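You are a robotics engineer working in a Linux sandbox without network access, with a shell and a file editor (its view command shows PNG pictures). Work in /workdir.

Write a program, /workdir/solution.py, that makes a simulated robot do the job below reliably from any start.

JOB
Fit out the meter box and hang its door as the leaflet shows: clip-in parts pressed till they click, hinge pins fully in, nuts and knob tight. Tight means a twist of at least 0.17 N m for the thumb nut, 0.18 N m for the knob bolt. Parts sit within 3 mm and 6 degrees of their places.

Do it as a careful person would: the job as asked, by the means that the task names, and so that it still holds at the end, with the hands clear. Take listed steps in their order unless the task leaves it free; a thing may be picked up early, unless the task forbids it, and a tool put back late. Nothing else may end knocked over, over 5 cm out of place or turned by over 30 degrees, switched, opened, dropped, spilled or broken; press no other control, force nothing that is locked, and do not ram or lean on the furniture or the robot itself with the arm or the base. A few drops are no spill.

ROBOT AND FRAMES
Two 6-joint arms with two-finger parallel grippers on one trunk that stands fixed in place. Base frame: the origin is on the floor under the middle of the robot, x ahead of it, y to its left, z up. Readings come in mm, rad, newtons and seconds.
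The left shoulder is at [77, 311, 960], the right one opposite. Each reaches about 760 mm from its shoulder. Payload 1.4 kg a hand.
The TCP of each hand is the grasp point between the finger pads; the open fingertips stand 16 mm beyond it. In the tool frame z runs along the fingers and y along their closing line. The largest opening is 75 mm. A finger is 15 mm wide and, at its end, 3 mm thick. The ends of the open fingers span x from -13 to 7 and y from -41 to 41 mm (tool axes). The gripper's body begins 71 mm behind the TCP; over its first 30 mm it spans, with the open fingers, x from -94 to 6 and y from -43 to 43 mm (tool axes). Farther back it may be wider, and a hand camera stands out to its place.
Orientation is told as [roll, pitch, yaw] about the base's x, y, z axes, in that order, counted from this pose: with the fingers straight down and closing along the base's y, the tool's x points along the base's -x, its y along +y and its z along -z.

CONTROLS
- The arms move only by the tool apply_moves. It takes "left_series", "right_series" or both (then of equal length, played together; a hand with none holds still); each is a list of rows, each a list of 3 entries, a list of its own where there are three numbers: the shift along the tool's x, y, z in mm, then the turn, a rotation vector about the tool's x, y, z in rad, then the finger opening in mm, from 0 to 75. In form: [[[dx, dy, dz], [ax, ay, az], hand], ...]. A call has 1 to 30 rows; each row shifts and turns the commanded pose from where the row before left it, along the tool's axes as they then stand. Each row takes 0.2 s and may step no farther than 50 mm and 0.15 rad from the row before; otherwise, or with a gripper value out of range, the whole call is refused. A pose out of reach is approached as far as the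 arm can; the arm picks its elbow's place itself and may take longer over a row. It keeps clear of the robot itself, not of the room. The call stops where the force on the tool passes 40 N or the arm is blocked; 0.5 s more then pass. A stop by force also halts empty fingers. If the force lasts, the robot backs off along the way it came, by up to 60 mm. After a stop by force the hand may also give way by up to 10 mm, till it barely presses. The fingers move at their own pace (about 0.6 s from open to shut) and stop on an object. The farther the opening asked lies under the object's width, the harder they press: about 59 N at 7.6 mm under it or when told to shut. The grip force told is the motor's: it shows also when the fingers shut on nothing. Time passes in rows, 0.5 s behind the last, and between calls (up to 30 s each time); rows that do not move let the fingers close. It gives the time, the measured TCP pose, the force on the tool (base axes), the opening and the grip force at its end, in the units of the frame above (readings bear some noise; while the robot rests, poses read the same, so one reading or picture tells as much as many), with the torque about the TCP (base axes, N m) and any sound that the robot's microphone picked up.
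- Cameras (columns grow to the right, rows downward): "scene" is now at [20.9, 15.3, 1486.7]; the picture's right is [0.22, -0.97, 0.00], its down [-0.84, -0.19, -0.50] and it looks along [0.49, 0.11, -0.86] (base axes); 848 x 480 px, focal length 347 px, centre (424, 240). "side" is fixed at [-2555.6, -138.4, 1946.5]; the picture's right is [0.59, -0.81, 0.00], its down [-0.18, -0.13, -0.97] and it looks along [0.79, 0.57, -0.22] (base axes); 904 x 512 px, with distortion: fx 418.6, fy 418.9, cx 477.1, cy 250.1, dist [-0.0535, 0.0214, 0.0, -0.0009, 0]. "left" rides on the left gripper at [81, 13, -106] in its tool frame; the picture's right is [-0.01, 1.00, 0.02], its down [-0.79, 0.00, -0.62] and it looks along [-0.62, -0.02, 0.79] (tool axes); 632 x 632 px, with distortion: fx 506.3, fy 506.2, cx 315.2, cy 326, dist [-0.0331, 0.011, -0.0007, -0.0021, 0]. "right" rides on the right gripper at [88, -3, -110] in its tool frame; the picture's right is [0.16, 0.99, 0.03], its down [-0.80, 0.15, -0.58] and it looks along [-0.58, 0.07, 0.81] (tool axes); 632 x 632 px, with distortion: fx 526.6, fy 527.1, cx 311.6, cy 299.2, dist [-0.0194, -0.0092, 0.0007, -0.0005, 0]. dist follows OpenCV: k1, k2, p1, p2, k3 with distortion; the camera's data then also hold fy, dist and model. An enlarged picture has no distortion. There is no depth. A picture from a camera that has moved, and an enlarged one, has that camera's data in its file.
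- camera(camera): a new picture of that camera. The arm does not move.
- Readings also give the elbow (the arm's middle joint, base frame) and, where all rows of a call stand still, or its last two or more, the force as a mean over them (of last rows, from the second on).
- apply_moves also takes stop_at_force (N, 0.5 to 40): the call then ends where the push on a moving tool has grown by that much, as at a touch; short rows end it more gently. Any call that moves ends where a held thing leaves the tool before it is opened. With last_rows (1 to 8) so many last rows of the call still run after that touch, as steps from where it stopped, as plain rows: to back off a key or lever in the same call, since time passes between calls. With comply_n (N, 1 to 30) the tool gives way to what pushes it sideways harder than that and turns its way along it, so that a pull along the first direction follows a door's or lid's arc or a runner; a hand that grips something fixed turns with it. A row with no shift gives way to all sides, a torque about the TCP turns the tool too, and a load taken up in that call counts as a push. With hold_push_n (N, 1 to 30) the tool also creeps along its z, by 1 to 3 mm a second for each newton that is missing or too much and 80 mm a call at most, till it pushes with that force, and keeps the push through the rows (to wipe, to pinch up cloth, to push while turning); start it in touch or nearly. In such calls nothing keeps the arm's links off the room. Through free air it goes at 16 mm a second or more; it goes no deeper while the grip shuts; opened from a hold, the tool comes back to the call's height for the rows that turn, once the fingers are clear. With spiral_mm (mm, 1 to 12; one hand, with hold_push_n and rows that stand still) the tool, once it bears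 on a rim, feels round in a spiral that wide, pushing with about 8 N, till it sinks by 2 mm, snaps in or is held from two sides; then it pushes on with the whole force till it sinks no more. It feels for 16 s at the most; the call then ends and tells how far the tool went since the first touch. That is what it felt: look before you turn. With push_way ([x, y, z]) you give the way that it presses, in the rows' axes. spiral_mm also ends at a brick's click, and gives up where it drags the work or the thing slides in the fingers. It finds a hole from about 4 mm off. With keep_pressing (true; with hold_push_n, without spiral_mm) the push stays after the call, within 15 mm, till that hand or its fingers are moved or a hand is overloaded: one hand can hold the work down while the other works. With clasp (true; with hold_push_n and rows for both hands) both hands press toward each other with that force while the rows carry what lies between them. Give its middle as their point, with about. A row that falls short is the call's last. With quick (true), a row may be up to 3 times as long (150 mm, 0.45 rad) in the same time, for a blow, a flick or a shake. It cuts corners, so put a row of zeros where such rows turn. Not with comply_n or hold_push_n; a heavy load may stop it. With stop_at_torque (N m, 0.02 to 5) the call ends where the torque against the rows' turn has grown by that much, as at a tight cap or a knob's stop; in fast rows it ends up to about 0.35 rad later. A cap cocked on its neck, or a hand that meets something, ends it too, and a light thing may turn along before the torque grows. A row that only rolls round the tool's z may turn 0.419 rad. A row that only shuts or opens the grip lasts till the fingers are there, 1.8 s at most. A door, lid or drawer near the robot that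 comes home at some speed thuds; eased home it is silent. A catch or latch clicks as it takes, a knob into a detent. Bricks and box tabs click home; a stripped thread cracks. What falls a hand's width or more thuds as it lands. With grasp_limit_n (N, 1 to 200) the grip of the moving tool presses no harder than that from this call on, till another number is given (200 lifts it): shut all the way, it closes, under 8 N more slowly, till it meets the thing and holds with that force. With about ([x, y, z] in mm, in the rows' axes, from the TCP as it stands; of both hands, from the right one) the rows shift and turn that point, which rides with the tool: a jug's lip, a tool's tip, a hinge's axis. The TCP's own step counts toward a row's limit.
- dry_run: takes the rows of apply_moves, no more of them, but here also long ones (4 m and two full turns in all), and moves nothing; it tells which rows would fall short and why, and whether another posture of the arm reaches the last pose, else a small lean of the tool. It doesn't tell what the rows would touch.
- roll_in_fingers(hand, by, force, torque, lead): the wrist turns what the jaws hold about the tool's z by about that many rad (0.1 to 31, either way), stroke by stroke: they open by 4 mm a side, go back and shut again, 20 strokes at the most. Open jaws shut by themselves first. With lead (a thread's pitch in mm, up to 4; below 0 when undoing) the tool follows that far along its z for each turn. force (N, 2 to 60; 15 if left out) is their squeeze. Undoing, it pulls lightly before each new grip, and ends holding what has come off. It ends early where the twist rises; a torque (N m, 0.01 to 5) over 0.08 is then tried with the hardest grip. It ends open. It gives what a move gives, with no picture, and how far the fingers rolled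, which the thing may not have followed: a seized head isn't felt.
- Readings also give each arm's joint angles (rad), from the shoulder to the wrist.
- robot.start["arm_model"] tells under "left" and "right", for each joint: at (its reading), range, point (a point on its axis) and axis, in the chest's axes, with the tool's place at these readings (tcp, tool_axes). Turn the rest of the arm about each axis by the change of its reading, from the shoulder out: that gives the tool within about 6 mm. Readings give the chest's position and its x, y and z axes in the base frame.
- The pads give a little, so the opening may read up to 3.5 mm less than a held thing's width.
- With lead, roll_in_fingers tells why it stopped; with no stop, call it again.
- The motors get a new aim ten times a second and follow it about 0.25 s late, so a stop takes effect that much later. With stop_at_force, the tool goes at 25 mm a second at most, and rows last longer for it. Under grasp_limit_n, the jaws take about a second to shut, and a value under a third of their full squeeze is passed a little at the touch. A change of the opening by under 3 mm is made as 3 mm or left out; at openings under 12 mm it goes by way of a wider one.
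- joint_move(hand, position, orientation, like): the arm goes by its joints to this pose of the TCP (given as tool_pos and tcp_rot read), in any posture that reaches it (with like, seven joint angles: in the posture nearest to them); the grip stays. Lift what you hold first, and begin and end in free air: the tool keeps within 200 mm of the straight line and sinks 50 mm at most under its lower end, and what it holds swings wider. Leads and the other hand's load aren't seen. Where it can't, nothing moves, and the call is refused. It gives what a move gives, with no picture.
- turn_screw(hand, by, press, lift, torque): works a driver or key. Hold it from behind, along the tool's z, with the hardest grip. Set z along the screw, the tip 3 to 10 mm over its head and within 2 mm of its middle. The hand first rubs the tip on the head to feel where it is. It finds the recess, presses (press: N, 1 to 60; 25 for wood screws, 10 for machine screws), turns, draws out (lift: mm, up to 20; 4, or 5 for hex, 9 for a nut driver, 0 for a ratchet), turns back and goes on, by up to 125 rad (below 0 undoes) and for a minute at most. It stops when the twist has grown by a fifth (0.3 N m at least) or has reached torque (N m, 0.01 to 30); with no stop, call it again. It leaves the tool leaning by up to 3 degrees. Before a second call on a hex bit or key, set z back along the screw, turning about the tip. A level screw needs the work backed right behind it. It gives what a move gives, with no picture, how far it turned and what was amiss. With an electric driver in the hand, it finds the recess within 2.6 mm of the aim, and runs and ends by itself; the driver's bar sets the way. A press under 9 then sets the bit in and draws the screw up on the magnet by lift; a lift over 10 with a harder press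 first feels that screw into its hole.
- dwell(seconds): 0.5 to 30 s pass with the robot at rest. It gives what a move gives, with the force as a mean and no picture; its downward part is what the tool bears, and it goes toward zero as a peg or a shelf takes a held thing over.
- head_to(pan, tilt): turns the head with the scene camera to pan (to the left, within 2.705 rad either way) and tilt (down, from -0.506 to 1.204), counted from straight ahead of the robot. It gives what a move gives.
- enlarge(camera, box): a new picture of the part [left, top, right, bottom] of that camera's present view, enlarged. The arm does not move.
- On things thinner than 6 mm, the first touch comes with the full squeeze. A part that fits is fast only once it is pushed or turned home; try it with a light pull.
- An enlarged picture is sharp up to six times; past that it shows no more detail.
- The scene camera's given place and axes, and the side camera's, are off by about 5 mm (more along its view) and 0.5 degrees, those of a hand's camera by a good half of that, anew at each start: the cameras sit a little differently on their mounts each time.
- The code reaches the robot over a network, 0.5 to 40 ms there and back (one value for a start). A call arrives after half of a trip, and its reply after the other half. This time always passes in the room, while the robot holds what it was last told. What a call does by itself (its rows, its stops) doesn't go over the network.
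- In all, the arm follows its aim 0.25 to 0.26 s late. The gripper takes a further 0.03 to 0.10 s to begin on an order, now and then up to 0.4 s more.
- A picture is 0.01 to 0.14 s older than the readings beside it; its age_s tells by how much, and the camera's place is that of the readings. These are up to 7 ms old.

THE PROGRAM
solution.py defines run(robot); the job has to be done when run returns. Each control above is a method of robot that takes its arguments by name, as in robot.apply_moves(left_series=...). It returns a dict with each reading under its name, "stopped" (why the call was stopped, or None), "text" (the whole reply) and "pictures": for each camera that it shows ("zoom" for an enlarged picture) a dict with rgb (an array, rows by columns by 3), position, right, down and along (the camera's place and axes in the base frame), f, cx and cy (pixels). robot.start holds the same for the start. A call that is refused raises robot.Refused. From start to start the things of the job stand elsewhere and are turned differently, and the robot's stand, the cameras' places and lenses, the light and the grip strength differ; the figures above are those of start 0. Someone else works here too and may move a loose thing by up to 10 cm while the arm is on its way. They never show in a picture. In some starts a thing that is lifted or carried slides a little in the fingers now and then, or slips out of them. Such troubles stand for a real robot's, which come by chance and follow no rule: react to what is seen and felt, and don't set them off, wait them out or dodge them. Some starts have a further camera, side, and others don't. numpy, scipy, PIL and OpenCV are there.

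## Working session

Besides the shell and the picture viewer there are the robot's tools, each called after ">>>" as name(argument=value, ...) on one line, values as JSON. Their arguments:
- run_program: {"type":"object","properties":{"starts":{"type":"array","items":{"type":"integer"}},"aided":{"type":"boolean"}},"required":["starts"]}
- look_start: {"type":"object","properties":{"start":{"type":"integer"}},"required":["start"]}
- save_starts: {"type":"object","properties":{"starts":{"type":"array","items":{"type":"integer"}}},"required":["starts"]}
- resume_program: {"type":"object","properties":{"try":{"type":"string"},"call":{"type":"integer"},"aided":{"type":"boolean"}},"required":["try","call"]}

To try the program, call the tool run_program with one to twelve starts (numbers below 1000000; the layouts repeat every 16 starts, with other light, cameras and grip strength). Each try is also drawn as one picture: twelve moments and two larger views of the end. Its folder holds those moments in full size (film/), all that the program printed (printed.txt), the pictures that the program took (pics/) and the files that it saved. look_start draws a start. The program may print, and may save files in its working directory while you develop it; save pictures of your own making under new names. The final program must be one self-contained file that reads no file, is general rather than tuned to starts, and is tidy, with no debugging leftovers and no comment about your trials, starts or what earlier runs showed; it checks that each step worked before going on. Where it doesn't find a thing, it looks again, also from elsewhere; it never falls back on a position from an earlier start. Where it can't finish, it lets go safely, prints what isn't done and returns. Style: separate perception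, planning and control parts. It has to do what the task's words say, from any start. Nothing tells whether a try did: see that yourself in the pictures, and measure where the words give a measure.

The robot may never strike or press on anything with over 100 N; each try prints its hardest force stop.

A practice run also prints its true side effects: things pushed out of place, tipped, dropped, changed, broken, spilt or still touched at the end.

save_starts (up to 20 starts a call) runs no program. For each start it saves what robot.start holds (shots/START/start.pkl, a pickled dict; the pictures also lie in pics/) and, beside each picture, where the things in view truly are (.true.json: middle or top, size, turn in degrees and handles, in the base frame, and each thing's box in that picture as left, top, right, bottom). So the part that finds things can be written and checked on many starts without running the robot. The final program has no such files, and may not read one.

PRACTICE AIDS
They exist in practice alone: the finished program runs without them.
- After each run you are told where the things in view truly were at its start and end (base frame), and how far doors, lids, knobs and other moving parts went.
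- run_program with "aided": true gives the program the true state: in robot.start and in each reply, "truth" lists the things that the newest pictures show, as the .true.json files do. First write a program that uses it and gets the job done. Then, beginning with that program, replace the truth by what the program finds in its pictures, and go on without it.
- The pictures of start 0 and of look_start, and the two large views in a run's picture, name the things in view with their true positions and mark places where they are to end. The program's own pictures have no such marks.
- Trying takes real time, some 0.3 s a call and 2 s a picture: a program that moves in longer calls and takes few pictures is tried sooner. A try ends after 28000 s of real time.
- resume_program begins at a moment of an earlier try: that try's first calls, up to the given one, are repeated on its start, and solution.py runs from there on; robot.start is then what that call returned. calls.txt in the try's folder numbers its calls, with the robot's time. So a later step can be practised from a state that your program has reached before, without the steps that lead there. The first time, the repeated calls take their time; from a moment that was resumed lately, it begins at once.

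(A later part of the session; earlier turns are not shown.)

```bash
mkdir -p /workdir/src /workdir/exp /workdir/tools /workdir/data && cd /workdir && cat > src/a_geometry.py <<'EOF'
import itertools
import math

import cv2
import numpy as np
from scipy import ndimage

# ======================================================================================
# Geometry.  Lengths are in mm, angles in rad; a pose is a 4 x 4 matrix.
# ======================================================================================

X, Y, Z = np.eye(3)
DEG = math.pi / 180


def norm(v):
    return float(np.linalg.norm(v))


def unit(v):
    v = np.asarray(v, float)
    return v / np.maximum(np.linalg.norm(v, axis=-1, keepdims=True), 1e-12)


def wrap(angle, period=2 * math.pi):
    return (angle + period / 2) % period - period / 2


def rot(vector):
    """Rotation matrix of a rotation vector."""
    return cv2.Rodrigues(np.asarray(vector, float))[0]


def rotvec(matrix):
    """Rotation vector of a rotation matrix."""
    m = np.asarray(matrix, float)[:3, :3]
    v = np.array([m[2, 1] - m[1, 2], m[0, 2] - m[2, 0], m[1, 0] - m[0, 1]]) / 2
    sine, cosine = norm(v), (np.trace(m) - 1) / 2
    if cosine < -0.999:
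        axis = unit((m + m.T - 2 * cosine * np.eye(3))[np.argmax(np.diag(m))])
        return axis * math.copysign(math.atan2(sine, cosine), axis @ v)
    return v if sine < 1e-9 else v * math.atan2(sine, cosine) / sine


def pose(position=(0, 0, 0), rotation=None):
    t = np.eye(4)
    t[:3, 3] = position
    if rotation is not None:
        t[:3, :3] = rotation
    return t


def inverse(t):
    return pose(-t[:3, :3].T @ t[:3, 3], t[:3, :3].T)


def apply(t, points):
    return np.asarray(points, float) @ t[:3, :3].T + t[:3, 3]


def shifted(t, offset):
    """The pose moved by an offset given in the outer frame."""
    return pose(t[:3, 3] + offset, t[:3, :3])


def turned(t, vector, about):
    """The pose turned by a rotation vector about a point, both in the outer frame."""
    r = rot(vector)
    return pose(about + r @ (t[:3, 3] - about), r @ t[:3, :3])


def blend(a, b, share):
    turn = rotvec(a[:3, :3].T @ b[:3, :3])
    return pose(a[:3, 3] + share * (b[:3, 3] - a[:3, 3]), a[:3, :3] @ rot(share * turn))


def gap(a, b):
    """Distance and angle between two poses."""
    return norm(a[:3, 3] - b[:3, 3]), norm(rotvec(a[:3, :3].T @ b[:3, :3]))


def yaw_of(t):
    return math.atan2(t[1, 0], t[0, 0])


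def swing(a, b):
    """The smallest rotation that takes direction a to direction b."""
    a, b = unit(a), unit(b)
    axis = np.cross(a, b)
    if norm(axis) < 1e-9 and a @ b < 0:
        return rot(math.pi * unit(np.cross(a, X if abs(a[0]) < 0.9 else Y)))
    return rot(unit(axis) * math.atan2(norm(axis), a @ b))


def frame(y_axis, z_axis):
    """Rotation with the given z axis and a y axis as near as can be to the given one."""
    z = unit(z_axis)
    x = unit(np.cross(y_axis, z))
    return np.column_stack([x, np.cross(z, x), z])


# ======================================================================================
# Arm kinematics.  Joints are counted alike for both arms, as the right one reads them.
# ======================================================================================

HANDS = ("left", "right")
TOOL_DOWN = np.diag([-1.0, 1.0, -1.0])
ARM_BASE = {"left": np.array([60.0, 300.0, 960.0]), "right": np.array([60.0, -300.0, 960.0])}
JOINT_SIGN = {"left": np.array([-1, 1, 1, 1, -1, -1]), "right": np.ones(6)}
SHOULDER_OUT, UPPER_ARM, FOREARM, FOREARM_BEND, WRIST_LINK = 20.0, 264.0, 252.24, 0.2402, 74.0
TCP_FROM_WRIST = np.array([44.0, 0.0, 166.3])
JOINT_LOW = np.array([-2.58, -1.535, 0.035, -1.535, -1.535, -2.059])
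JOINT_HIGH = np.array([2.58, 2.059, 3.054, 1.535, 1.535, 2.059])


def joint_frames(hand, q):
    """Shoulder, elbow, wrist pitch and wrist centre, the six joint axes and the tool's pose."""
    plane = rot(q[0] * Z)
    out, side = plane[:, 0], plane[:, 1]
    pitch = q[1] + q[2] + q[3]
    points = [ARM_BASE[hand] + SHOULDER_OUT * out]
    for length, angle in ((UPPER_ARM, q[1]), (FOREARM, q[1] + q[2] - FOREARM_BEND), (WRIST_LINK, pitch)):
        points.append(points[-1] + length * (math.sin(angle) * out + math.cos(angle) * Z))
    wrist = plane @ rot(pitch * Y)
    r = wrist @ rot(q[4] * X) @ rot(q[5] * Z)
    axes = np.array([Z, side, side, side, wrist[:, 0], r[:, 2]])
    return np.array(points), axes, pose(points[-1] + r @ TCP_FROM_WRIST, r)


def forward(hand, q):
    return joint_frames(hand, q)[2]


def jacobian(hand, q):
    """Shift of the TCP and turn of the tool, in base axes, for each joint's turn."""
    points, axes, tool = joint_frames(hand, q)
    pivots = np.vstack([ARM_BASE[hand], points, points[-1]])
    return np.vstack([np.cross(axes, tool[:3, 3] - pivots).T, axes.T])


def solve_joints(hand, tools):
    """Joints for a stack of tool poses, and how far (rad) each keeps from the arm's limits."""
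    tools = np.asarray(tools)
    r = tools[..., :3, :3]
    wrist = tools[..., :3, 3] - r @ TCP_FROM_WRIST - ARM_BASE[hand]
    q1 = np.arctan2(wrist[..., 1], wrist[..., 0])
    c, s = np.cos(q1)[..., None], np.sin(q1)[..., None]
    out, side = c * r[..., 0, :] + s * r[..., 1, :], c * r[..., 1, :] - s * r[..., 0, :]
    pitch = wrap(np.arctan2(out[..., 2], r[..., 2, 2]) - 2.0) + 2.0
    q5 = -np.arcsin(np.clip(side[..., 2], -1, 1))
    q6 = np.arctan2(side[..., 0], side[..., 1])
    far = np.hypot(wrist[..., 0], wrist[..., 1]) - SHOULDER_OUT - WRIST_LINK * np.sin(pitch)
    high = wrist[..., 2] - WRIST_LINK * np.cos(pitch)
    cosine = (far ** 2 + high ** 2 - UPPER_ARM ** 2 - FOREARM ** 2) / (2 * UPPER_ARM * FOREARM)
    bend = np.arccos(np.clip(cosine, -1, 1))
    q2 = np.arctan2(far, high) - np.arctan2(FOREARM * np.sin(bend), UPPER_ARM + FOREARM * np.cos(bend))
    q3 = bend + FOREARM_BEND
    q = np.stack([q1, q2, q3, pitch - q2 - q3, q5, q6], -1)
    stretch = np.where(cosine < 1, bend, -np.sqrt(2 * np.abs(cosine - 1)))
    return q, np.minimum(np.minimum(q - JOINT_LOW, JOINT_HIGH - q).min(-1), 0.4 * stretch)


def pose_from_reading(position, angles):
    roll, pitch, yaw = angles
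    return pose(position, rot(yaw * Z) @ rot(pitch * Y) @ rot(roll * X) @ TOOL_DOWN)


def angles_of(tool):
    r = tool[:3, :3] @ TOOL_DOWN
    return [math.atan2(r[2, 1], r[2, 2]), -math.asin(np.clip(r[2, 0], -1, 1)), math.atan2(r[1, 0], r[0, 0])]

EOF
cat > exp/dev.py <<'EOF'
import pickle, time
class DevArm:
    def __init__(s,robot,hand):
        s.r=robot; s.h=hand; s.last=robot.start; s.cmd=s.read(); s.w=75
    def read(s): return pose_from_reading(s.last[s.h+'_tool_pos'],s.last[s.h+'_tcp_rot'])
    def jm(s,T):
        s.last=s.r.joint_move(hand=s.h,position=list(map(float,T[:3,3])),orientation=angles_of(T)); s.cmd=T.copy(); return s.last
    def path(s,poses,w=None,**kw):
        if w is not None: s.w=w
        rows=[]
        for T in poses:
            d=inverse(s.cmd)@T; rows.append([d[:3,3].tolist(),rotvec(d).tolist(),s.w]); s.cmd=T.copy()
        for i in range(0,len(rows),30):
            s.last=s.r.apply_moves(**{s.h+'_series':rows[i:i+30]},**kw)
            if s.last['stopped']: print('STOP',s.last['stopped']); break
        return s.last
    def line(s,T,w=None,step=35,**kw):
        d,a=gap(s.cmd,T); n=max(1,math.ceil(d/step),math.ceil(a/0.14)); A=s.cmd.copy()
        return s.path([blend(A,T,(i+1)/n) for i in range(n)],w,**kw)
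    def joints(s,T,w=None):
        q0,_=solve_joints(s.h,s.cmd); q1,m=solve_joints(s.h,T); n=1
        while True:
            P=[s.cmd]+[forward(s.h,q0+(q1-q0)*(i+1)/n) for i in range(n)]
            g=np.array([gap(a,b) for a,b in zip(P,P[1:])]).max(0)
            if g[0]<45 and g[1]<0.145: break
            n+=1
            if n>200: raise Exception('no path')
        return s.path(P[1:],w)
def tool(p,yaw=0,tilt=0):
    return pose(p,rot(yaw*DEG*Z)@rot(-tilt*DEG*Y)@TOOL_DOWN)
def campose(c): return pose(c['position'],np.column_stack([c['right'],c['down'],c['along']]))
LOG=[]
def snap(robot,cam,box=None,arms=(),tag=''):
    r=robot.camera(camera=cam) if box is None else robot.enlarge(camera=cam,box=[int(round(b)) for b in box])
    p=dict(list(r['pictures'].values())[0]); p['cam']=cam; p['tag']=tag; p['truth']=r.get('truth'); p['zoom']=box is not None
    p['arms']={a.h:dict(cmd=a.cmd.copy(),read=a.read(),last={k:v for k,v in a.last.items() if k not in('pictures','text')}) for a in arms}
    LOG.append(p); return p
def dump(): pickle.dump(LOG,open('log.pkl','wb'))
EOF
cat > /tmp/a.py <<'EOF'
import sys,pickle; sys.path.insert(0,'/workdir/src')
from a_geometry import *
np.set_printoptions(precision=3,suppress=True,linewidth=200)
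for s in range(3):
    st=pickle.load(open(f'shots/{s}/start.pkl','rb'))
    for h in HANDS:
        T=pose_from_reading(st[h+'_tool_pos'],st[h+'_tcp_rot']); q,m=solve_joints(h,T)
        print(q,m,st[h+'_joint angles'],gap(forward(h,q),T))
EOF
python3 /tmp/a.py
cat > exp/e1.py <<'EOF'
def run(robot):
    L,R=DevArm(robot,'left'),DevArm(robot,'right')
    L.joints(tool([190,470,1000],30)); R.joints(tool([190,-370,1000],-10))
    robot.head_to(pan=0.08,tilt=0.92)
    c=snap(robot,'scene',arms=(L,R))
    C=campose(c)
    P=apply(inverse(C),[[x,y,750] for x in (310,880) for y in (-520,640)])
    uv=P[:,:2]/P[:,2:]*c['f']+[c['cx'],c['cy']]
    lo,hi=uv.min(0),uv.max(0)
    nx,ny=3,2
    w=(hi[0]-lo[0])/nx; h=w*480/848; 
    y0=(lo[1]+hi[1])/2-h
    print(w,h,hi-lo)
    for j in range(ny):
        for i in range(nx):
            snap(robot,'scene',[lo[0]+i*w,y0+j*h,lo[0]+(i+1)*w,y0+(j+1)*h])
    dump()
EOF
cat src/a_geometry.py exp/dev.py exp/e1.py > solution.py
```

```text
[ 0.556  0.08   1.693  1.36  -0.014  0.553] 0.17467434685857386 [-0.557, 0.08, 0.0, 1.693, 1.36, 1.583, -0.552] (1.6077746776921858e-13, 6.290577672300864e-16)
[ 0.457  0.145  1.473  1.509 -0.011  0.46 ] 0.025698164060823148 [0.457, 0.145, 0.0, 1.475, 1.508, 1.56, 0.461] (0.0, 6.953723912609313e-17)
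[ 0.222  0.123  1.677  1.35  -0.015  0.217] 0.18463092479793097 [-0.222, 0.122, 0.0, 1.679, 1.349, 1.587, -0.216] (2.3437142008433856e-13, 8.001608734114195e-16)
[-0.191  0.029  1.773  1.341 -0.009 -0.203] 0.1938580491952835 [-0.19, 0.03, 0.0, 1.772, 1.342, 1.562, -0.202] (1.2710574864626038e-13, 7.388609204052897e-17)
[-0.669  0.104  1.503  1.518  0.009 -0.67 ] 0.01722591247681482 [0.67, 0.105, 0.0, 1.503, 1.518, 1.562, 0.67] (1.10990323433763e-13, 4.8916807627581e-16)
[0.531 0.254 1.488 1.392 0.008 0.527] 0.1433175293471467 [0.531, 0.255, 0.0, 1.487, 1.393, 1.58, 0.527] (2.5579538487363607e-13, 2.337313261100027e-16)
```

>>> run_program(starts=[3,5], aided=true)

```text
start 3: the program ran to its end; ended at 6 s after 10 calls; force stops 0; side effects: none; picture: runs/004_start3/film.png
truly, at the start (base frame, mm): fuse board middle [699.0, -147.0, 755.0], turned 90.0 degrees; case door middle [702.0, 416.0, 766.0], turned 93.0 degrees; hinge pin middle [522.0, 494.0, 767.0], turned 89.0 degrees; hinge pin middle [567.0, 491.0, 767.0], turned 89.0 degrees; cable grommet middle [527.0, 287.0, 754.0], turned -99.0 degrees; cable grommet middle [452.0, 200.0, 740.0], turned 154.0 degrees; earth grommet middle [438.0, -44.0, 740.0], turned 29.0 degrees; thumb nut middle [426.0, -179.0, 740.0], turned 4.0 degrees; thumb nut middle [496.0, 27.0, 754.0], turned 89.0 degrees; fuse carrier middle [482.0, 161.0, 753.0], turned -74.0 degrees; fuse carrier middle [454.0, -253.0, 753.0], turned 74.0 degrees; fuse carrier middle [484.0, -189.0, 753.0], turned -87.0 degrees; neutral link middle [508.0, -124.0, 755.0], turned 18.0 degrees; main switch middle [587.0, -238.0, 765.0], turned -84.0 degrees; electric meter middle [572.0, -51.0, 762.0], turned -81.0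 degrees; terminal cover middle [462.0, -139.0, 754.0], turned 159.0 degrees
truly, at the end (base frame, mm): fuse board middle [699.0, -147.0, 755.0], turned 90.0 degrees; case door middle [702.0, 416.0, 766.0], turned 93.0 degrees; hinge pin middle [522.0, 494.0, 767.0], turned 89.0 degrees; hinge pin middle [567.0, 491.0, 767.0], turned 89.0 degrees; cable grommet middle [527.0, 287.0, 754.0], turned -99.0 degrees; cable grommet middle [452.0, 200.0, 740.0], turned 154.0 degrees; earth grommet middle [438.0, -44.0, 740.0], turned 29.0 degrees; thumb nut middle [426.0, -179.0, 740.0], turned 4.0 degrees; thumb nut middle [496.0, 27.0, 754.0], turned 89.0 degrees; fuse carrier middle [482.0, 161.0, 753.0], turned -74.0 degrees; fuse carrier middle [454.0, -253.0, 753.0], turned 74.0 degrees; fuse carrier middle [484.0, -189.0, 753.0], turned -87.0 degrees; neutral link middle [508.0, -124.0, 755.0], turned 18.0 degrees; main switch middle [587.0, -238.0, 765.0], turned -84.0 degrees; electric meter middle [572.0, -51.0, 762.0], turned -81.0 degrees; terminal cover middle [462.0, -139.0, 754.0], turned 159.0 degrees
188.54380780097563 106.72291007602394 [565.6314234  220.39936961]

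start 5: the program ran to its end; ended at 5 s after 10 calls; force stops 0; side effects: none; picture: runs/004_start5/film.png
truly, at the start (base frame, mm): fuse board middle [758.0, -153.0, 766.0], turned -96.0 degrees; case door middle [632.0, 409.0, 777.0], turned -88.0 degrees; hinge pin middle [421.0, 473.0, 778.0], turned 98.0 degrees; hinge pin middle [468.0, 478.0, 778.0], turned 98.0 degrees; cable grommet middle [456.0, -94.0, 765.0], turned -158.0 degrees; earth grommet middle [444.0, -169.0, 751.0], turned 135.0 degrees; thumb nut middle [432.0, 187.0, 765.0], turned -39.0 degrees; thumb nut middle [414.0, 96.0, 752.0], turned -25.0 degrees; fuse carrier middle [494.0, -2.0, 764.0], turned -177.0 degrees; fuse carrier middle [517.0, -142.0, 772.0], turned -16.0 degrees; fuse carrier middle [567.0, -296.0, 772.0], turned 25.0 degrees; neutral link middle [517.0, -222.0, 766.0], turned -142.0 degrees; main switch middle [624.0, -275.0, 776.0], turned 2.0 degrees; electric meter middle [607.0, -92.0, 773.0], turned 61.0 degrees; terminal cover middle [582.0, -203.0, 765.0], turned 57.0 degrees; sight window middle [427.0, 565.0, 758.0], turned 150.0 degrees
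truly, at the end (base frame, mm): fuse board middle [758.0, -153.0, 766.0], turned -96.0 degrees; case door middle [632.0, 409.0, 777.0], turned -88.0 degrees; hinge pin middle [421.0, 473.0, 778.0], turned 98.0 degrees; hinge pin middle [468.0, 478.0, 778.0], turned 98.0 degrees; cable grommet middle [456.0, -94.0, 765.0], turned -158.0 degrees; cable grommet middle [485.0, 274.0, 765.0], turned 20.0 degrees; earth grommet middle [444.0, -169.0, 751.0], turned 135.0 degrees; thumb nut middle [432.0, 187.0, 765.0], turned -39.0 degrees; thumb nut middle [414.0, 96.0, 752.0], turned -25.0 degrees; fuse carrier middle [494.0, -2.0, 764.0], turned -177.0 degrees; fuse carrier middle [517.0, -142.0, 772.0], turned -16.0 degrees; fuse carrier middle [567.0, -296.0, 772.0], turned 25.0 degrees; neutral link middle [517.0, -222.0, 766.0], turned -142.0 degrees; main switch middle [624.0, -275.0, 776.0], turned 2.0 degrees; electric meter middle [607.0, -92.0, 773.0], turned 61.0 degrees; terminal cover middle [582.0, -203.0, 765.0], turned 57.0 degrees
185.8288372887914 105.18613431441022 [557.48651187 216.88156794]
```

```bash
ls -la --time-style=full-iso /workdir/runs/*/log.pkl
```

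```text
-rw-r--r-- 1 agent agent 8573830 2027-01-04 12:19:38.074330836 +0000 /workdir/runs/004_start3/log.pkl
-rw-r--r-- 1 agent agent 8573828 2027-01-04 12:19:37.690330822 +0000 /workdir/runs/004_start5/log.pkl
```

>>> run_program(starts=[0,1,2,4,6,7,8,9,10,11,12,13], aided=true)

```text
start 0: the program ran to its end; ended at 5 s after 10 calls; force stops 0; side effects: none; picture: runs/005_start0/film.png
truly, at the start (base frame, mm): fuse board middle [674.0, -261.0, 766.0], turned -65.0 degrees; case door middle [596.0, 370.0, 777.0], turned 91.0 degrees; hinge pin middle [406.0, 432.0, 778.0], turned 88.0 degrees; hinge pin middle [451.0, 433.0, 778.0], turned 88.0 degrees; cable grommet middle [404.0, 174.0, 765.0], turned 21.0 degrees; cable grommet middle [435.0, 106.0, 765.0], turned -2.0 degrees; earth grommet middle [362.0, 326.0, 751.0], turned 11.0 degrees; thumb nut middle [435.0, -105.0, 765.0], turned -48.0 degrees; thumb nut middle [365.0, -47.0, 750.0], turned -156.0 degrees; fuse carrier middle [415.0, 53.0, 764.0], turned 134.0 degrees; fuse carrier middle [418.0, -298.0, 764.0], turned 118.0 degrees; fuse carrier middle [450.0, -220.0, 764.0], turned 36.0 degrees; neutral link middle [390.0, -278.0, 766.0], turned 59.0 degrees; main switch middle [485.0, -316.0, 766.0], turned -151.0 degrees; electric meter middle [533.0, -130.0, 773.0], turned 119.0 degrees; terminal cover middle [519.0, -252.0, 765.0], turned -75.0 degrees
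truly, at the end (base frame, mm): fuse board middle [674.0, -261.0, 766.0], turned -65.0 degrees; case door middle [596.0, 370.0, 777.0], turned 91.0 degrees; hinge pin middle [406.0, 432.0, 778.0], turned 88.0 degrees; hinge pin middle [451.0, 433.0, 778.0], turned 88.0 degrees; cable grommet middle [404.0, 174.0, 765.0], turned 21.0 degrees; cable grommet middle [435.0, 106.0, 765.0], turned -2.0 degrees; earth grommet middle [362.0, 326.0, 751.0], turned 11.0 degrees; thumb nut middle [435.0, -105.0, 765.0], turned -48.0 degrees; thumb nut middle [365.0, -47.0, 750.0], turned -156.0 degrees; fuse carrier middle [415.0, 53.0, 764.0], turned 134.0 degrees; fuse carrier middle [418.0, -298.0, 764.0], turned 118.0 degrees; fuse carrier middle [450.0, -220.0, 764.0], turned 36.0 degrees; neutral link middle [390.0, -278.0, 766.0], turned 59.0 degrees; main switch middle [485.0, -316.0, 766.0], turned -151.0 degrees; electric meter middle [533.0, -130.0, 773.0], turned 119.0 degrees; terminal cover middle [519.0, -252.0, 765.0], turned -75.0 degrees
174.65521618294687 98.86144312242276 [523.96564855 203.67614581]

start 1: the program ran to its end; ended at 4 s after 10 calls; force stops 0; side effects: none; picture: runs/005_start1/film.png
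truly, at the start (base frame, mm): fuse board middle [657.0, -399.0, 758.0], turned 86.0 degrees; case door middle [671.0, 209.0, 769.0], turned 77.0 degrees; hinge pin middle [506.0, 290.0, 770.0], turned 86.0 degrees; hinge pin middle [551.0, 284.0, 770.0], turned 12.0 degrees; cable grommet middle [402.0, -128.0, 743.0], turned 7.0 degrees; cable grommet middle [567.0, -241.0, 757.0], turned -157.0 degrees; earth grommet middle [420.0, -52.0, 743.0], turned 128.0 degrees; thumb nut middle [521.0, 109.0, 757.0], turned -51.0 degrees; thumb nut middle [372.0, -370.0, 743.0], turned -119.0 degrees; fuse carrier middle [416.0, -246.0, 756.0], turned 112.0 degrees; fuse carrier middle [397.0, -404.0, 756.0], turned -43.0 degrees; fuse carrier middle [473.0, -385.0, 756.0], turned 53.0 degrees; neutral link middle [435.0, -420.0, 758.0], turned 77.0 degrees; main switch middle [518.0, -460.0, 768.0], turned 56.0 degrees; electric meter middle [525.0, -312.0, 765.0], turned -149.0 degrees; terminal cover middle [547.0, -399.0, 757.0], turned 106.0 degrees
truly, at the end (base frame, mm): fuse board middle [657.0, -399.0, 758.0], turned 86.0 degrees; case door middle [671.0, 209.0, 769.0], turned 77.0 degrees; hinge pin middle [506.0, 290.0, 770.0], turned 86.0 degrees; hinge pin middle [551.0, 284.0, 770.0], turned 12.0 degrees; cable grommet middle [402.0, -128.0, 743.0], turned 7.0 degrees; cable grommet middle [567.0, -241.0, 757.0], turned -157.0 degrees; earth grommet middle [420.0, -52.0, 743.0], turned 128.0 degrees; thumb nut middle [521.0, 109.0, 757.0], turned -51.0 degrees; thumb nut middle [372.0, -370.0, 743.0], turned -119.0 degrees; fuse carrier middle [416.0, -246.0, 756.0], turned 112.0 degrees; fuse carrier middle [397.0, -404.0, 756.0], turned -43.0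 degrees; fuse carrier middle [473.0, -385.0, 756.0], turned 53.0 degrees; neutral link middle [435.0, -420.0, 758.0], turned 77.0 degrees; main switch middle [518.0, -460.0, 768.0], turned 56.0 degrees; electric meter middle [525.0, -312.0, 765.0], turned -149.0 degrees; terminal cover middle [547.0, -399.0, 757.0], turned 106.0 degrees
152.17289274077635 86.13559966459039 [456.51867822 178.18356516]

start 2: the program ran to its end; ended at 6 s after 10 calls; force stops 0; side effects: none; picture: runs/005_start2/film.png
truly, at the start (base frame, mm): fuse board middle [636.0, -176.0, 764.0], turned -89.0 degrees; case door middle [568.0, 402.0, 775.0], turned 91.0 degrees; hinge pin middle [383.0, 464.0, 776.0], turned 90.0 degrees; hinge pin middle [429.0, 466.0, 776.0], turned 90.0 degrees; cable grommet middle [352.0, 235.0, 750.0], turned -92.0 degrees; cable grommet middle [344.0, 182.0, 752.0], turned -85.0 degrees; earth grommet middle [354.0, 59.0, 748.0], turned -165.0 degrees; thumb nut middle [362.0, -36.0, 748.0], turned 102.0 degrees; thumb nut middle [391.0, -80.0, 762.0], turned -62.0 degrees; fuse carrier middle [526.0, -334.0, 761.0], turned 3.0 degrees; fuse carrier middle [420.0, -281.0, 761.0], turned -63.0 degrees; fuse carrier middle [474.0, -251.0, 769.0], turned 132.0 degrees; neutral link middle [430.0, -218.0, 764.0], turned 0.0 degrees; main switch middle [484.0, -302.0, 763.0], turned 38.0 degrees; electric meter middle [513.0, -98.0, 771.0], turned 176.0 degrees; sight window middle [367.0, 291.0, 761.0], turned 83.0 degrees
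truly, at the end (base frame, mm): fuse board middle [636.0, -176.0, 764.0], turned -89.0 degrees; case door middle [568.0, 402.0, 775.0], turned 91.0 degrees; hinge pin middle [383.0, 464.0, 776.0], turned 90.0 degrees; hinge pin middle [429.0, 466.0, 776.0], turned 90.0 degrees; cable grommet middle [352.0, 235.0, 750.0], turned -92.0 degrees; cable grommet middle [344.0, 182.0, 752.0], turned -85.0 degrees; earth grommet middle [354.0, 59.0, 748.0], turned -165.0 degrees; thumb nut middle [362.0, -36.0, 748.0], turned 102.0 degrees; thumb nut middle [391.0, -80.0, 762.0], turned -62.0 degrees; fuse carrier middle [526.0, -334.0, 761.0], turned 3.0 degrees; fuse carrier middle [420.0, -281.0, 761.0], turned -63.0 degrees; fuse carrier middle [474.0, -251.0, 769.0], turned 132.0 degrees; neutral link middle [430.0, -218.0, 764.0], turned 0.0 degrees; main switch middle [484.0, -302.0, 763.0], turned 38.0 degrees; electric meter middle [513.0, -98.0, 771.0], turned 176.0 degrees; terminal cover middle [542.0, -277.0, 762.0], turned 178.0 degrees
170.74385905449353 96.64746738933596 [512.23157716 200.15653513]

start 4: the program ran to its end; ended at 5 s after 10 calls; force stops 0; side effects: none; picture: runs/005_start4/film.png
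truly, at the start (base frame, mm): fuse board middle [739.0, -382.0, 770.0], turned 104.0 degrees; case door middle [664.0, 287.0, 781.0], turned 91.0 degrees; hinge pin middle [477.0, 349.0, 782.0], turned 92.0 degrees; hinge pin middle [524.0, 348.0, 782.0], turned 92.0 degrees; cable grommet middle [432.0, 11.0, 756.0], turned -21.0 degrees; cable grommet middle [423.0, 179.0, 758.0], turned -88.0 degrees; earth grommet middle [518.0, 141.0, 769.0], turned 36.0 degrees; thumb nut middle [502.0, -41.0, 769.0], turned -164.0 degrees; thumb nut middle [474.0, 33.0, 769.0], turned 72.0 degrees; fuse carrier middle [429.0, -430.0, 763.0], turned 179.0 degrees; fuse carrier middle [461.0, -369.0, 776.0], turned -90.0 degrees; fuse carrier middle [626.0, -404.0, 768.0], turned 65.0 degrees; neutral link middle [494.0, -308.0, 770.0], turned 90.0 degrees; main switch middle [494.0, -431.0, 770.0], turned 144.0 degrees; electric meter middle [575.0, -267.0, 777.0], turned 16.0 degrees; terminal cover middle [598.0, -352.0, 769.0], turned -139.0 degrees
truly, at the end (base frame, mm): fuse board middle [739.0, -382.0, 770.0], turned 104.0 degrees; case door middle [664.0, 287.0, 781.0], turned 91.0 degrees; hinge pin middle [477.0, 349.0, 782.0], turned 92.0 degrees; hinge pin middle [524.0, 348.0, 782.0], turned 92.0 degrees; cable grommet middle [432.0, 11.0, 756.0], turned -21.0 degrees; cable grommet middle [423.0, 179.0, 758.0], turned -88.0 degrees; earth grommet middle [518.0, 141.0, 769.0], turned 36.0 degrees; thumb nut middle [502.0, -41.0, 769.0], turned -164.0 degrees; thumb nut middle [474.0, 33.0, 769.0], turned 72.0 degrees; fuse carrier middle [429.0, -430.0, 763.0], turned 179.0 degrees; fuse carrier middle [461.0, -369.0, 776.0], turned -90.0 degrees; fuse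 carrier middle [626.0, -404.0, 768.0], turned 65.0 degrees; neutral link middle [494.0, -308.0, 770.0], turned 90.0 degrees; main switch middle [494.0, -431.0, 770.0], turned 144.0 degrees; electric meter middle [575.0, -267.0, 777.0], turned 16.0 degrees; terminal cover middle [598.0, -352.0, 769.0], turned -139.0 degrees
149.78747356996863 84.78536239809544 [449.36242071 174.61813677]

start 6: the program ran to its end; ended at 4 s after 10 calls; force stops 0; side effects: none; picture: runs/005_start6/film.png
truly, at the start (base frame, mm): fuse board middle [781.0, -334.0, 770.0], turned 148.0 degrees; case door middle [680.0, 341.0, 781.0], turned 82.0 degrees; hinge pin middle [501.0, 402.0, 782.0], turned 93.0 degrees; hinge pin middle [546.0, 402.0, 782.0], turned 93.0 degrees; cable grommet middle [451.0, 69.0, 755.0], turned 175.0 degrees; cable grommet middle [541.0, 214.0, 769.0], turned 115.0 degrees; earth grommet middle [490.0, 220.0, 769.0], turned -126.0 degrees; thumb nut middle [464.0, -130.0, 757.0], turned -89.0 degrees; fuse carrier middle [498.0, -391.0, 763.0], turned -90.0 degrees; fuse carrier middle [480.0, -317.0, 768.0], turned 172.0 degrees; fuse carrier middle [487.0, -240.0, 768.0], turned 71.0 degrees; neutral link middle [535.0, -356.0, 770.0], turned -80.0 degrees; main switch middle [624.0, -339.0, 770.0], turned 2.0 degrees; electric meter middle [516.0, -181.0, 777.0], turned -101.0 degrees; terminal cover middle [549.0, -289.0, 769.0], turned 39.0 degrees; sight window middle [497.0, 159.0, 768.0], turned -174.0 degrees
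truly, at the end (base frame, mm): fuse board middle [781.0, -334.0, 770.0], turned 148.0 degrees; case door middle [680.0, 341.0, 781.0], turned 82.0 degrees; hinge pin middle [501.0, 402.0, 782.0], turned 93.0 degrees; hinge pin middle [546.0, 402.0, 782.0], turned 93.0 degrees; cable grommet middle [451.0, 69.0, 755.0], turned 175.0 degrees; cable grommet middle [541.0, 214.0, 769.0], turned 115.0 degrees; earth grommet middle [490.0, 220.0, 769.0], turned -126.0 degrees; thumb nut middle [464.0, -130.0, 757.0], turned -89.0 degrees; thumb nut middle [556.0, -411.0, 755.0], turned 66.0 degrees; fuse carrier middle [498.0, -391.0, 763.0], turned -90.0 degrees; fuse carrier middle [480.0, -317.0, 768.0], turned 172.0 degrees; fuse carrier middle [487.0, -240.0, 768.0], turned 71.0 degrees; neutral link middle [535.0, -356.0, 770.0], turned -80.0 degrees; main switch middle [624.0, -339.0, 770.0], turned 2.0 degrees; electric meter middle [516.0, -181.0, 777.0], turned -101.0 degrees; terminal cover middle [549.0, -289.0, 769.0], turned 39.0 degrees
187.61643520957128 106.19798219409695 [562.84930563 219.47905249]

start 7: the program ran to its end; ended at 5 s after 10 calls; force stops 0; side effects: none; picture: runs/005_start7/film.png
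truly, at the start (base frame, mm): fuse board middle [627.0, -325.0, 758.0], turned 88.0 degrees; case door middle [648.0, 264.0, 769.0], turned 86.0 degrees; hinge pin middle [459.0, 351.0, 769.0], turned 89.0 degrees; hinge pin middle [504.0, 348.0, 769.0], turned 89.0 degrees; cable grommet middle [372.0, -140.0, 743.0], turned -104.0 degrees; cable grommet middle [414.0, -117.0, 757.0], turned -53.0 degrees; earth grommet middle [472.0, 174.0, 757.0], turned -38.0 degrees; thumb nut middle [448.0, -71.0, 756.0], turned -175.0 degrees; thumb nut middle [396.0, 48.0, 742.0], turned -10.0 degrees; fuse carrier middle [434.0, -454.0, 747.0], turned -42.0 degrees; fuse carrier middle [401.0, -272.0, 755.0], turned 14.0 degrees; fuse carrier middle [486.0, -315.0, 755.0], turned 168.0 degrees; neutral link middle [439.0, -335.0, 758.0], turned 159.0 degrees; main switch middle [460.0, -393.0, 757.0], turned 4.0 degrees; electric meter middle [504.0, -218.0, 765.0], turned -168.0 degrees; terminal cover middle [369.0, -403.0, 752.0], turned -2.0 degrees
truly, at the end (base frame, mm): fuse board middle [627.0, -325.0, 758.0], turned 88.0 degrees; case door middle [648.0, 264.0, 769.0], turned 86.0 degrees; hinge pin middle [459.0, 351.0, 769.0], turned 89.0 degrees; hinge pin middle [504.0, 348.0, 769.0], turned 89.0 degrees; cable grommet middle [372.0, -140.0, 743.0], turned -104.0 degrees; cable grommet middle [414.0, -117.0, 757.0], turned -53.0 degrees; earth grommet middle [472.0, 174.0, 757.0], turned -38.0 degrees; thumb nut middle [448.0, -71.0, 756.0], turned -175.0 degrees; thumb nut middle [396.0, 48.0, 742.0], turned -10.0 degrees; fuse carrier middle [434.0, -454.0, 747.0], turned -42.0 degrees; fuse carrier middle [401.0, -272.0, 755.0], turned 14.0 degrees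; fuse carrier middle [486.0, -315.0, 755.0], turned 168.0 degrees; neutral link middle [439.0, -335.0, 758.0], turned 159.0 degrees; main switch middle [460.0, -393.0, 757.0], turned 4.0 degrees; electric meter middle [504.0, -218.0, 765.0], turned -168.0 degrees; terminal cover middle [369.0, -403.0, 752.0], turned -2.0 degrees
193.47701973058145 109.51529418712157 [580.43105919 226.65167896]

start 8: the program ran to its end; ended at 6 s after 10 calls; force stops 0; side effects: none; picture: runs/005_start8/film.png
truly, at the start (base frame, mm): fuse board middle [664.0, -251.0, 757.0], turned -131.0 degrees; case door middle [623.0, 494.0, 768.0], turned 91.0 degrees; hinge pin middle [440.0, 507.0, 769.0], turned 91.0 degrees; hinge pin middle [487.0, 506.0, 769.0], turned 91.0 degrees; cable grommet middle [413.0, -26.0, 756.0], turned -76.0 degrees; cable grommet middle [409.0, 57.0, 756.0], turned -2.0 degrees; earth grommet middle [390.0, -112.0, 742.0], turned 72.0 degrees; thumb nut middle [468.0, -49.0, 755.0], turned -66.0 degrees; thumb nut middle [431.0, 104.0, 755.0], turned 123.0 degrees; fuse carrier middle [444.0, -311.0, 754.0], turned -129.0 degrees; fuse carrier middle [465.0, -116.0, 763.0], turned -70.0 degrees; fuse carrier middle [432.0, -164.0, 763.0], turned 79.0 degrees; neutral link middle [405.0, -229.0, 757.0], turned -48.0 degrees; main switch middle [515.0, -260.0, 756.0], turned 110.0 degrees; electric meter middle [536.0, -113.0, 764.0], turned 20.0 degrees; terminal cover middle [532.0, -194.0, 755.0], turned -156.0 degrees
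truly, at the end (base frame, mm): fuse board middle [664.0, -251.0, 757.0], turned -131.0 degrees; case door middle [623.0, 494.0, 768.0], turned 91.0 degrees; hinge pin middle [440.0, 507.0, 769.0], turned 91.0 degrees; hinge pin middle [487.0, 506.0, 769.0], turned 91.0 degrees; cable grommet middle [413.0, -26.0, 756.0], turned -76.0 degrees; cable grommet middle [409.0, 57.0, 756.0], turned -2.0 degrees; earth grommet middle [390.0, -112.0, 742.0], turned 72.0 degrees; thumb nut middle [468.0, -49.0, 755.0], turned -66.0 degrees; thumb nut middle [431.0, 104.0, 755.0], turned 123.0 degrees; fuse carrier middle [444.0, -311.0, 754.0], turned -129.0 degrees; fuse carrier middle [465.0, -116.0, 763.0], turned -70.0 degrees; fuse carrier middle [432.0, -164.0, 763.0], turned 79.0 degrees; neutral link middle [405.0, -229.0, 757.0], turned -48.0 degrees; main switch middle [515.0, -260.0, 756.0], turned 110.0 degrees; electric meter middle [536.0, -113.0, 764.0], turned 20.0 degrees; terminal cover middle [532.0, -194.0, 755.0], turned -156.0 degrees
163.01351623061805 92.2718016399725 [489.04054869 189.97321327]

start 9: the program ran to its end; ended at 5 s after 10 calls; force stops 0; side effects: none; picture: runs/005_start9/film.png
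truly, at the start (base frame, mm): fuse board middle [637.0, -137.0, 756.0], turned 82.0 degrees; case door middle [586.0, 420.0, 767.0], turned 90.0 degrees; hinge pin middle [400.0, 498.0, 768.0], turned 88.0 degrees; hinge pin middle [445.0, 498.0, 768.0], turned 88.0 degrees; cable grommet middle [394.0, 2.0, 755.0], turned 103.0 degrees; cable grommet middle [433.0, -20.0, 755.0], turned 78.0 degrees; earth grommet middle [356.0, 221.0, 741.0], turned -97.0 degrees; thumb nut middle [390.0, 227.0, 755.0], turned 100.0 degrees; thumb nut middle [339.0, -74.0, 741.0], turned -61.0 degrees; fuse carrier middle [417.0, 80.0, 754.0], turned -108.0 degrees; fuse carrier middle [404.0, -238.0, 754.0], turned -23.0 degrees; fuse carrier middle [386.0, -124.0, 754.0], turned 72.0 degrees; neutral link middle [524.0, -256.0, 756.0], turned 169.0 degrees; main switch middle [477.0, -112.0, 756.0], turned -122.0 degrees; electric meter middle [376.0, 166.0, 763.0], turned -83.0 degrees; terminal cover middle [467.0, -192.0, 755.0], turned 96.0 degrees
truly, at the end (base frame, mm): fuse board middle [637.0, -137.0, 756.0], turned 82.0 degrees; case door middle [586.0, 420.0, 767.0], turned 90.0 degrees; hinge pin middle [400.0, 498.0, 768.0], turned 88.0 degrees; hinge pin middle [445.0, 498.0, 768.0], turned 88.0 degrees; cable grommet middle [394.0, 2.0, 755.0], turned 103.0 degrees; cable grommet middle [433.0, -20.0, 755.0], turned 78.0 degrees; earth grommet middle [356.0, 221.0, 741.0], turned -97.0 degrees; thumb nut middle [390.0, 227.0, 755.0], turned 100.0 degrees; thumb nut middle [339.0, -74.0, 741.0], turned -61.0 degrees; fuse carrier middle [417.0, 80.0, 754.0], turned -108.0 degrees; fuse carrier middle [404.0, -238.0, 754.0], turned -23.0 degrees; fuse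 carrier middle [386.0, -124.0, 754.0], turned 72.0 degrees; neutral link middle [524.0, -256.0, 756.0], turned 169.0 degrees; main switch middle [477.0, -112.0, 756.0], turned -122.0 degrees; electric meter middle [376.0, 166.0, 763.0], turned -83.0 degrees; terminal cover middle [467.0, -192.0, 755.0], turned 96.0 degrees
146.67982222781262 83.02631446857319 [440.03946668 171.49092891]

start 10: the program ran to its end; ended at 5 s after 10 calls; force stops 0; side effects: none; picture: runs/005_start10/film.png
truly, at the start (base frame, mm): fuse board middle [753.0, -193.0, 758.0], turned 84.0 degrees; case door middle [671.0, 381.0, 769.0], turned 95.0 degrees; hinge pin middle [485.0, 422.0, 770.0], turned 92.0 degrees; hinge pin middle [529.0, 426.0, 770.0], turned 92.0 degrees; cable grommet middle [458.0, 225.0, 744.0], turned -25.0 degrees; cable grommet middle [532.0, -148.0, 757.0], turned -82.0 degrees; earth grommet middle [425.0, 312.0, 744.0], turned -2.0 degrees; thumb nut middle [509.0, -3.0, 757.0], turned -25.0 degrees; thumb nut middle [458.0, 163.0, 746.0], turned 93.0 degrees; fuse carrier middle [510.0, -352.0, 752.0], turned -161.0 degrees; fuse carrier middle [528.0, -194.0, 756.0], turned 13.0 degrees; fuse carrier middle [562.0, -223.0, 764.0], turned 105.0 degrees; neutral link middle [583.0, -283.0, 758.0], turned -83.0 degrees; main switch middle [648.0, -306.0, 768.0], turned -23.0 degrees; electric meter middle [620.0, -151.0, 765.0], turned -159.0 degrees; terminal cover middle [626.0, -275.0, 757.0], turned -102.0 degrees
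truly, at the end (base frame, mm): fuse board middle [753.0, -193.0, 758.0], turned 84.0 degrees; case door middle [671.0, 381.0, 769.0], turned 95.0 degrees; hinge pin middle [485.0, 422.0, 770.0], turned 92.0 degrees; hinge pin middle [529.0, 426.0, 770.0], turned 92.0 degrees; cable grommet middle [458.0, 225.0, 744.0], turned -25.0 degrees; cable grommet middle [532.0, -148.0, 757.0], turned -82.0 degrees; earth grommet middle [425.0, 312.0, 744.0], turned -2.0 degrees; thumb nut middle [509.0, -3.0, 757.0], turned -25.0 degrees; thumb nut middle [458.0, 163.0, 746.0], turned 93.0 degrees; fuse carrier middle [510.0, -352.0, 752.0], turned -161.0 degrees; fuse carrier middle [528.0, -194.0, 756.0], turned 13.0 degrees; fuse carrier middle [562.0, -223.0, 764.0], turned 105.0 degrees; neutral link middle [583.0, -283.0, 758.0], turned -83.0 degrees; main switch middle [648.0, -306.0, 768.0], turned -23.0 degrees; electric meter middle [620.0, -151.0, 765.0], turned -159.0 degrees; terminal cover middle [626.0, -275.0, 757.0], turned -102.0 degrees
181.70249284467732 102.85046764793057 [545.10747853 212.39862103]

start 11: the program ran to its end; ended at 5 s after 10 calls; force stops 0; side effects: none; picture: runs/005_start11/film.png
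truly, at the start (base frame, mm): fuse board middle [682.0, -81.0, 769.0], turned 86.0 degrees; case door middle [576.0, 460.0, 780.0], turned 99.0 degrees; hinge pin middle [382.0, 512.0, 781.0], turned 99.0 degrees; hinge pin middle [427.0, 517.0, 781.0], turned 99.0 degrees; cable grommet middle [353.0, 386.0, 758.0], turned -83.0 degrees; cable grommet middle [384.0, 70.0, 754.0], turned -168.0 degrees; earth grommet middle [417.0, 191.0, 768.0], turned -127.0 degrees; thumb nut middle [425.0, 258.0, 768.0], turned -95.0 degrees; thumb nut middle [401.0, -32.0, 754.0], turned -51.0 degrees; fuse carrier middle [479.0, -76.0, 775.0], turned -7.0 degrees; fuse carrier middle [431.0, -128.0, 767.0], turned 118.0 degrees; neutral link middle [453.0, -201.0, 769.0], turned -95.0 degrees; main switch middle [570.0, -221.0, 769.0], turned -150.0 degrees; electric meter middle [552.0, -38.0, 776.0], turned 5.0 degrees; terminal cover middle [555.0, -140.0, 768.0], turned 139.0 degrees; sight window middle [437.0, 66.0, 766.0], turned 113.0 degrees
truly, at the end (base frame, mm): fuse board middle [682.0, -81.0, 769.0], turned 86.0 degrees; case door middle [576.0, 460.0, 780.0], turned 99.0 degrees; hinge pin middle [382.0, 512.0, 781.0], turned 99.0 degrees; hinge pin middle [427.0, 517.0, 781.0], turned 99.0 degrees; cable grommet middle [353.0, 386.0, 758.0], turned -83.0 degrees; cable grommet middle [384.0, 70.0, 754.0], turned -168.0 degrees; earth grommet middle [417.0, 191.0, 768.0], turned -127.0 degrees; thumb nut middle [425.0, 258.0, 768.0], turned -95.0 degrees; thumb nut middle [401.0, -32.0, 754.0], turned -51.0 degrees; fuse carrier middle [579.0, -291.0, 753.0], turned -166.0 degrees; fuse carrier middle [479.0, -76.0, 775.0], turned -7.0 degrees; fuse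 carrier middle [431.0, -128.0, 767.0], turned 118.0 degrees; neutral link middle [453.0, -201.0, 769.0], turned -95.0 degrees; main switch middle [570.0, -221.0, 769.0], turned -150.0 degrees; electric meter middle [552.0, -38.0, 776.0], turned 5.0 degrees; terminal cover middle [555.0, -140.0, 768.0], turned 139.0 degrees
169.51559338468914 95.95222267057876 [508.54678015 198.26616097]

start 12: the program ran to its end; ended at 6 s after 10 calls; force stops 0; side effects: none; picture: runs/005_start12/film.png
truly, at the start (base frame, mm): fuse board middle [697.0, -96.0, 767.0], turned 95.0 degrees; case door middle [620.0, 453.0, 778.0], turned 99.0 degrees; hinge pin middle [422.0, 524.0, 779.0], turned 92.0 degrees; hinge pin middle [466.0, 528.0, 779.0], turned 92.0 degrees; cable grommet middle [492.0, -22.0, 766.0], turned -163.0 degrees; cable grommet middle [460.0, 180.0, 766.0], turned -155.0 degrees; earth grommet middle [398.0, 202.0, 752.0], turned -166.0 degrees; thumb nut middle [406.0, 55.0, 752.0], turned 153.0 degrees; thumb nut middle [406.0, 164.0, 752.0], turned 78.0 degrees; fuse carrier middle [521.0, -286.0, 751.0], turned 7.0 degrees; fuse carrier middle [536.0, -134.0, 765.0], turned 123.0 degrees; fuse carrier middle [459.0, -123.0, 765.0], turned -60.0 degrees; neutral link middle [494.0, -180.0, 767.0], turned -135.0 degrees; main switch middle [615.0, -148.0, 767.0], turned -173.0 degrees; electric meter middle [579.0, -57.0, 774.0], turned 25.0 degrees; terminal cover middle [475.0, -229.0, 766.0], turned 139.0 degrees
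truly, at the end (base frame, mm): fuse board middle [697.0, -96.0, 767.0], turned 95.0 degrees; case door middle [620.0, 453.0, 778.0], turned 99.0 degrees; hinge pin middle [422.0, 524.0, 779.0], turned 92.0 degrees; hinge pin middle [466.0, 528.0, 779.0], turned 92.0 degrees; cable grommet middle [492.0, -22.0, 766.0], turned -163.0 degrees; cable grommet middle [460.0, 180.0, 766.0], turned -155.0 degrees; earth grommet middle [398.0, 202.0, 752.0], turned -166.0 degrees; thumb nut middle [406.0, 55.0, 752.0], turned 153.0 degrees; thumb nut middle [406.0, 164.0, 752.0], turned 78.0 degrees; fuse carrier middle [521.0, -286.0, 751.0], turned 7.0 degrees; fuse carrier middle [536.0, -134.0, 765.0], turned 123.0 degrees; fuse carrier middle [459.0, -123.0, 765.0], turned -60.0 degrees; neutral link middle [494.0, -180.0, 767.0], turned -135.0 degrees; main switch middle [615.0, -148.0, 767.0], turned -173.0 degrees; electric meter middle [579.0, -57.0, 774.0], turned 25.0 degrees; terminal cover middle [475.0, -229.0, 766.0], turned 139.0 degrees
186.53263376542677 105.58450967854344 [559.5979013  217.94048684]

start 13: the program ran to its end; ended at 5 s after 10 calls; force stops 0; side effects: none; picture: runs/005_start13/film.png
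truly, at the start (base frame, mm): fuse board middle [732.0, -184.0, 763.0], turned 81.0 degrees; case door middle [674.0, 431.0, 774.0], turned 87.0 degrees; hinge pin middle [495.0, 514.0, 775.0], turned 86.0 degrees; hinge pin middle [540.0, 513.0, 775.0], turned 86.0 degrees; cable grommet middle [518.0, 218.0, 762.0], turned 129.0 degrees; cable grommet middle [475.0, 286.0, 762.0], turned 138.0 degrees; earth grommet middle [468.0, 192.0, 762.0], turned 81.0 degrees; thumb nut middle [454.0, 22.0, 762.0], turned 46.0 degrees; thumb nut middle [438.0, -307.0, 747.0], turned 148.0 degrees; fuse carrier middle [477.0, -284.0, 761.0], turned -146.0 degrees; fuse carrier middle [497.0, -120.0, 761.0], turned 174.0 degrees; fuse carrier middle [449.0, -165.0, 761.0], turned -84.0 degrees; neutral link middle [469.0, -234.0, 763.0], turned -93.0 degrees; main switch middle [545.0, -145.0, 763.0], turned 54.0 degrees; electric meter middle [519.0, -48.0, 770.0], turned 72.0 degrees; terminal cover middle [550.0, -221.0, 762.0], turned -84.0 degrees
truly, at the end (base frame, mm): fuse board middle [732.0, -184.0, 763.0], turned 81.0 degrees; case door middle [674.0, 431.0, 774.0], turned 87.0 degrees; hinge pin middle [495.0, 514.0, 775.0], turned 86.0 degrees; hinge pin middle [540.0, 513.0, 775.0], turned 86.0 degrees; cable grommet middle [518.0, 218.0, 762.0], turned 129.0 degrees; cable grommet middle [475.0, 286.0, 762.0], turned 138.0 degrees; earth grommet middle [468.0, 192.0, 762.0], turned 81.0 degrees; thumb nut middle [454.0, 22.0, 762.0], turned 46.0 degrees; thumb nut middle [438.0, -307.0, 747.0], turned 148.0 degrees; fuse carrier middle [477.0, -284.0, 761.0], turned -146.0 degrees; fuse carrier middle [497.0, -120.0, 761.0], turned 174.0 degrees;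 fuse carrier middle [449.0, -165.0, 761.0], turned -84.0 degrees; neutral link middle [469.0, -234.0, 763.0], turned -93.0 degrees; main switch middle [545.0, -145.0, 763.0], turned 54.0 degrees; electric meter middle [519.0, -48.0, 770.0], turned 72.0 degrees; terminal cover middle [550.0, -221.0, 762.0], turned -84.0 degrees
187.4376427764539 106.09677893006827 [562.31292833 219.67088047]
```

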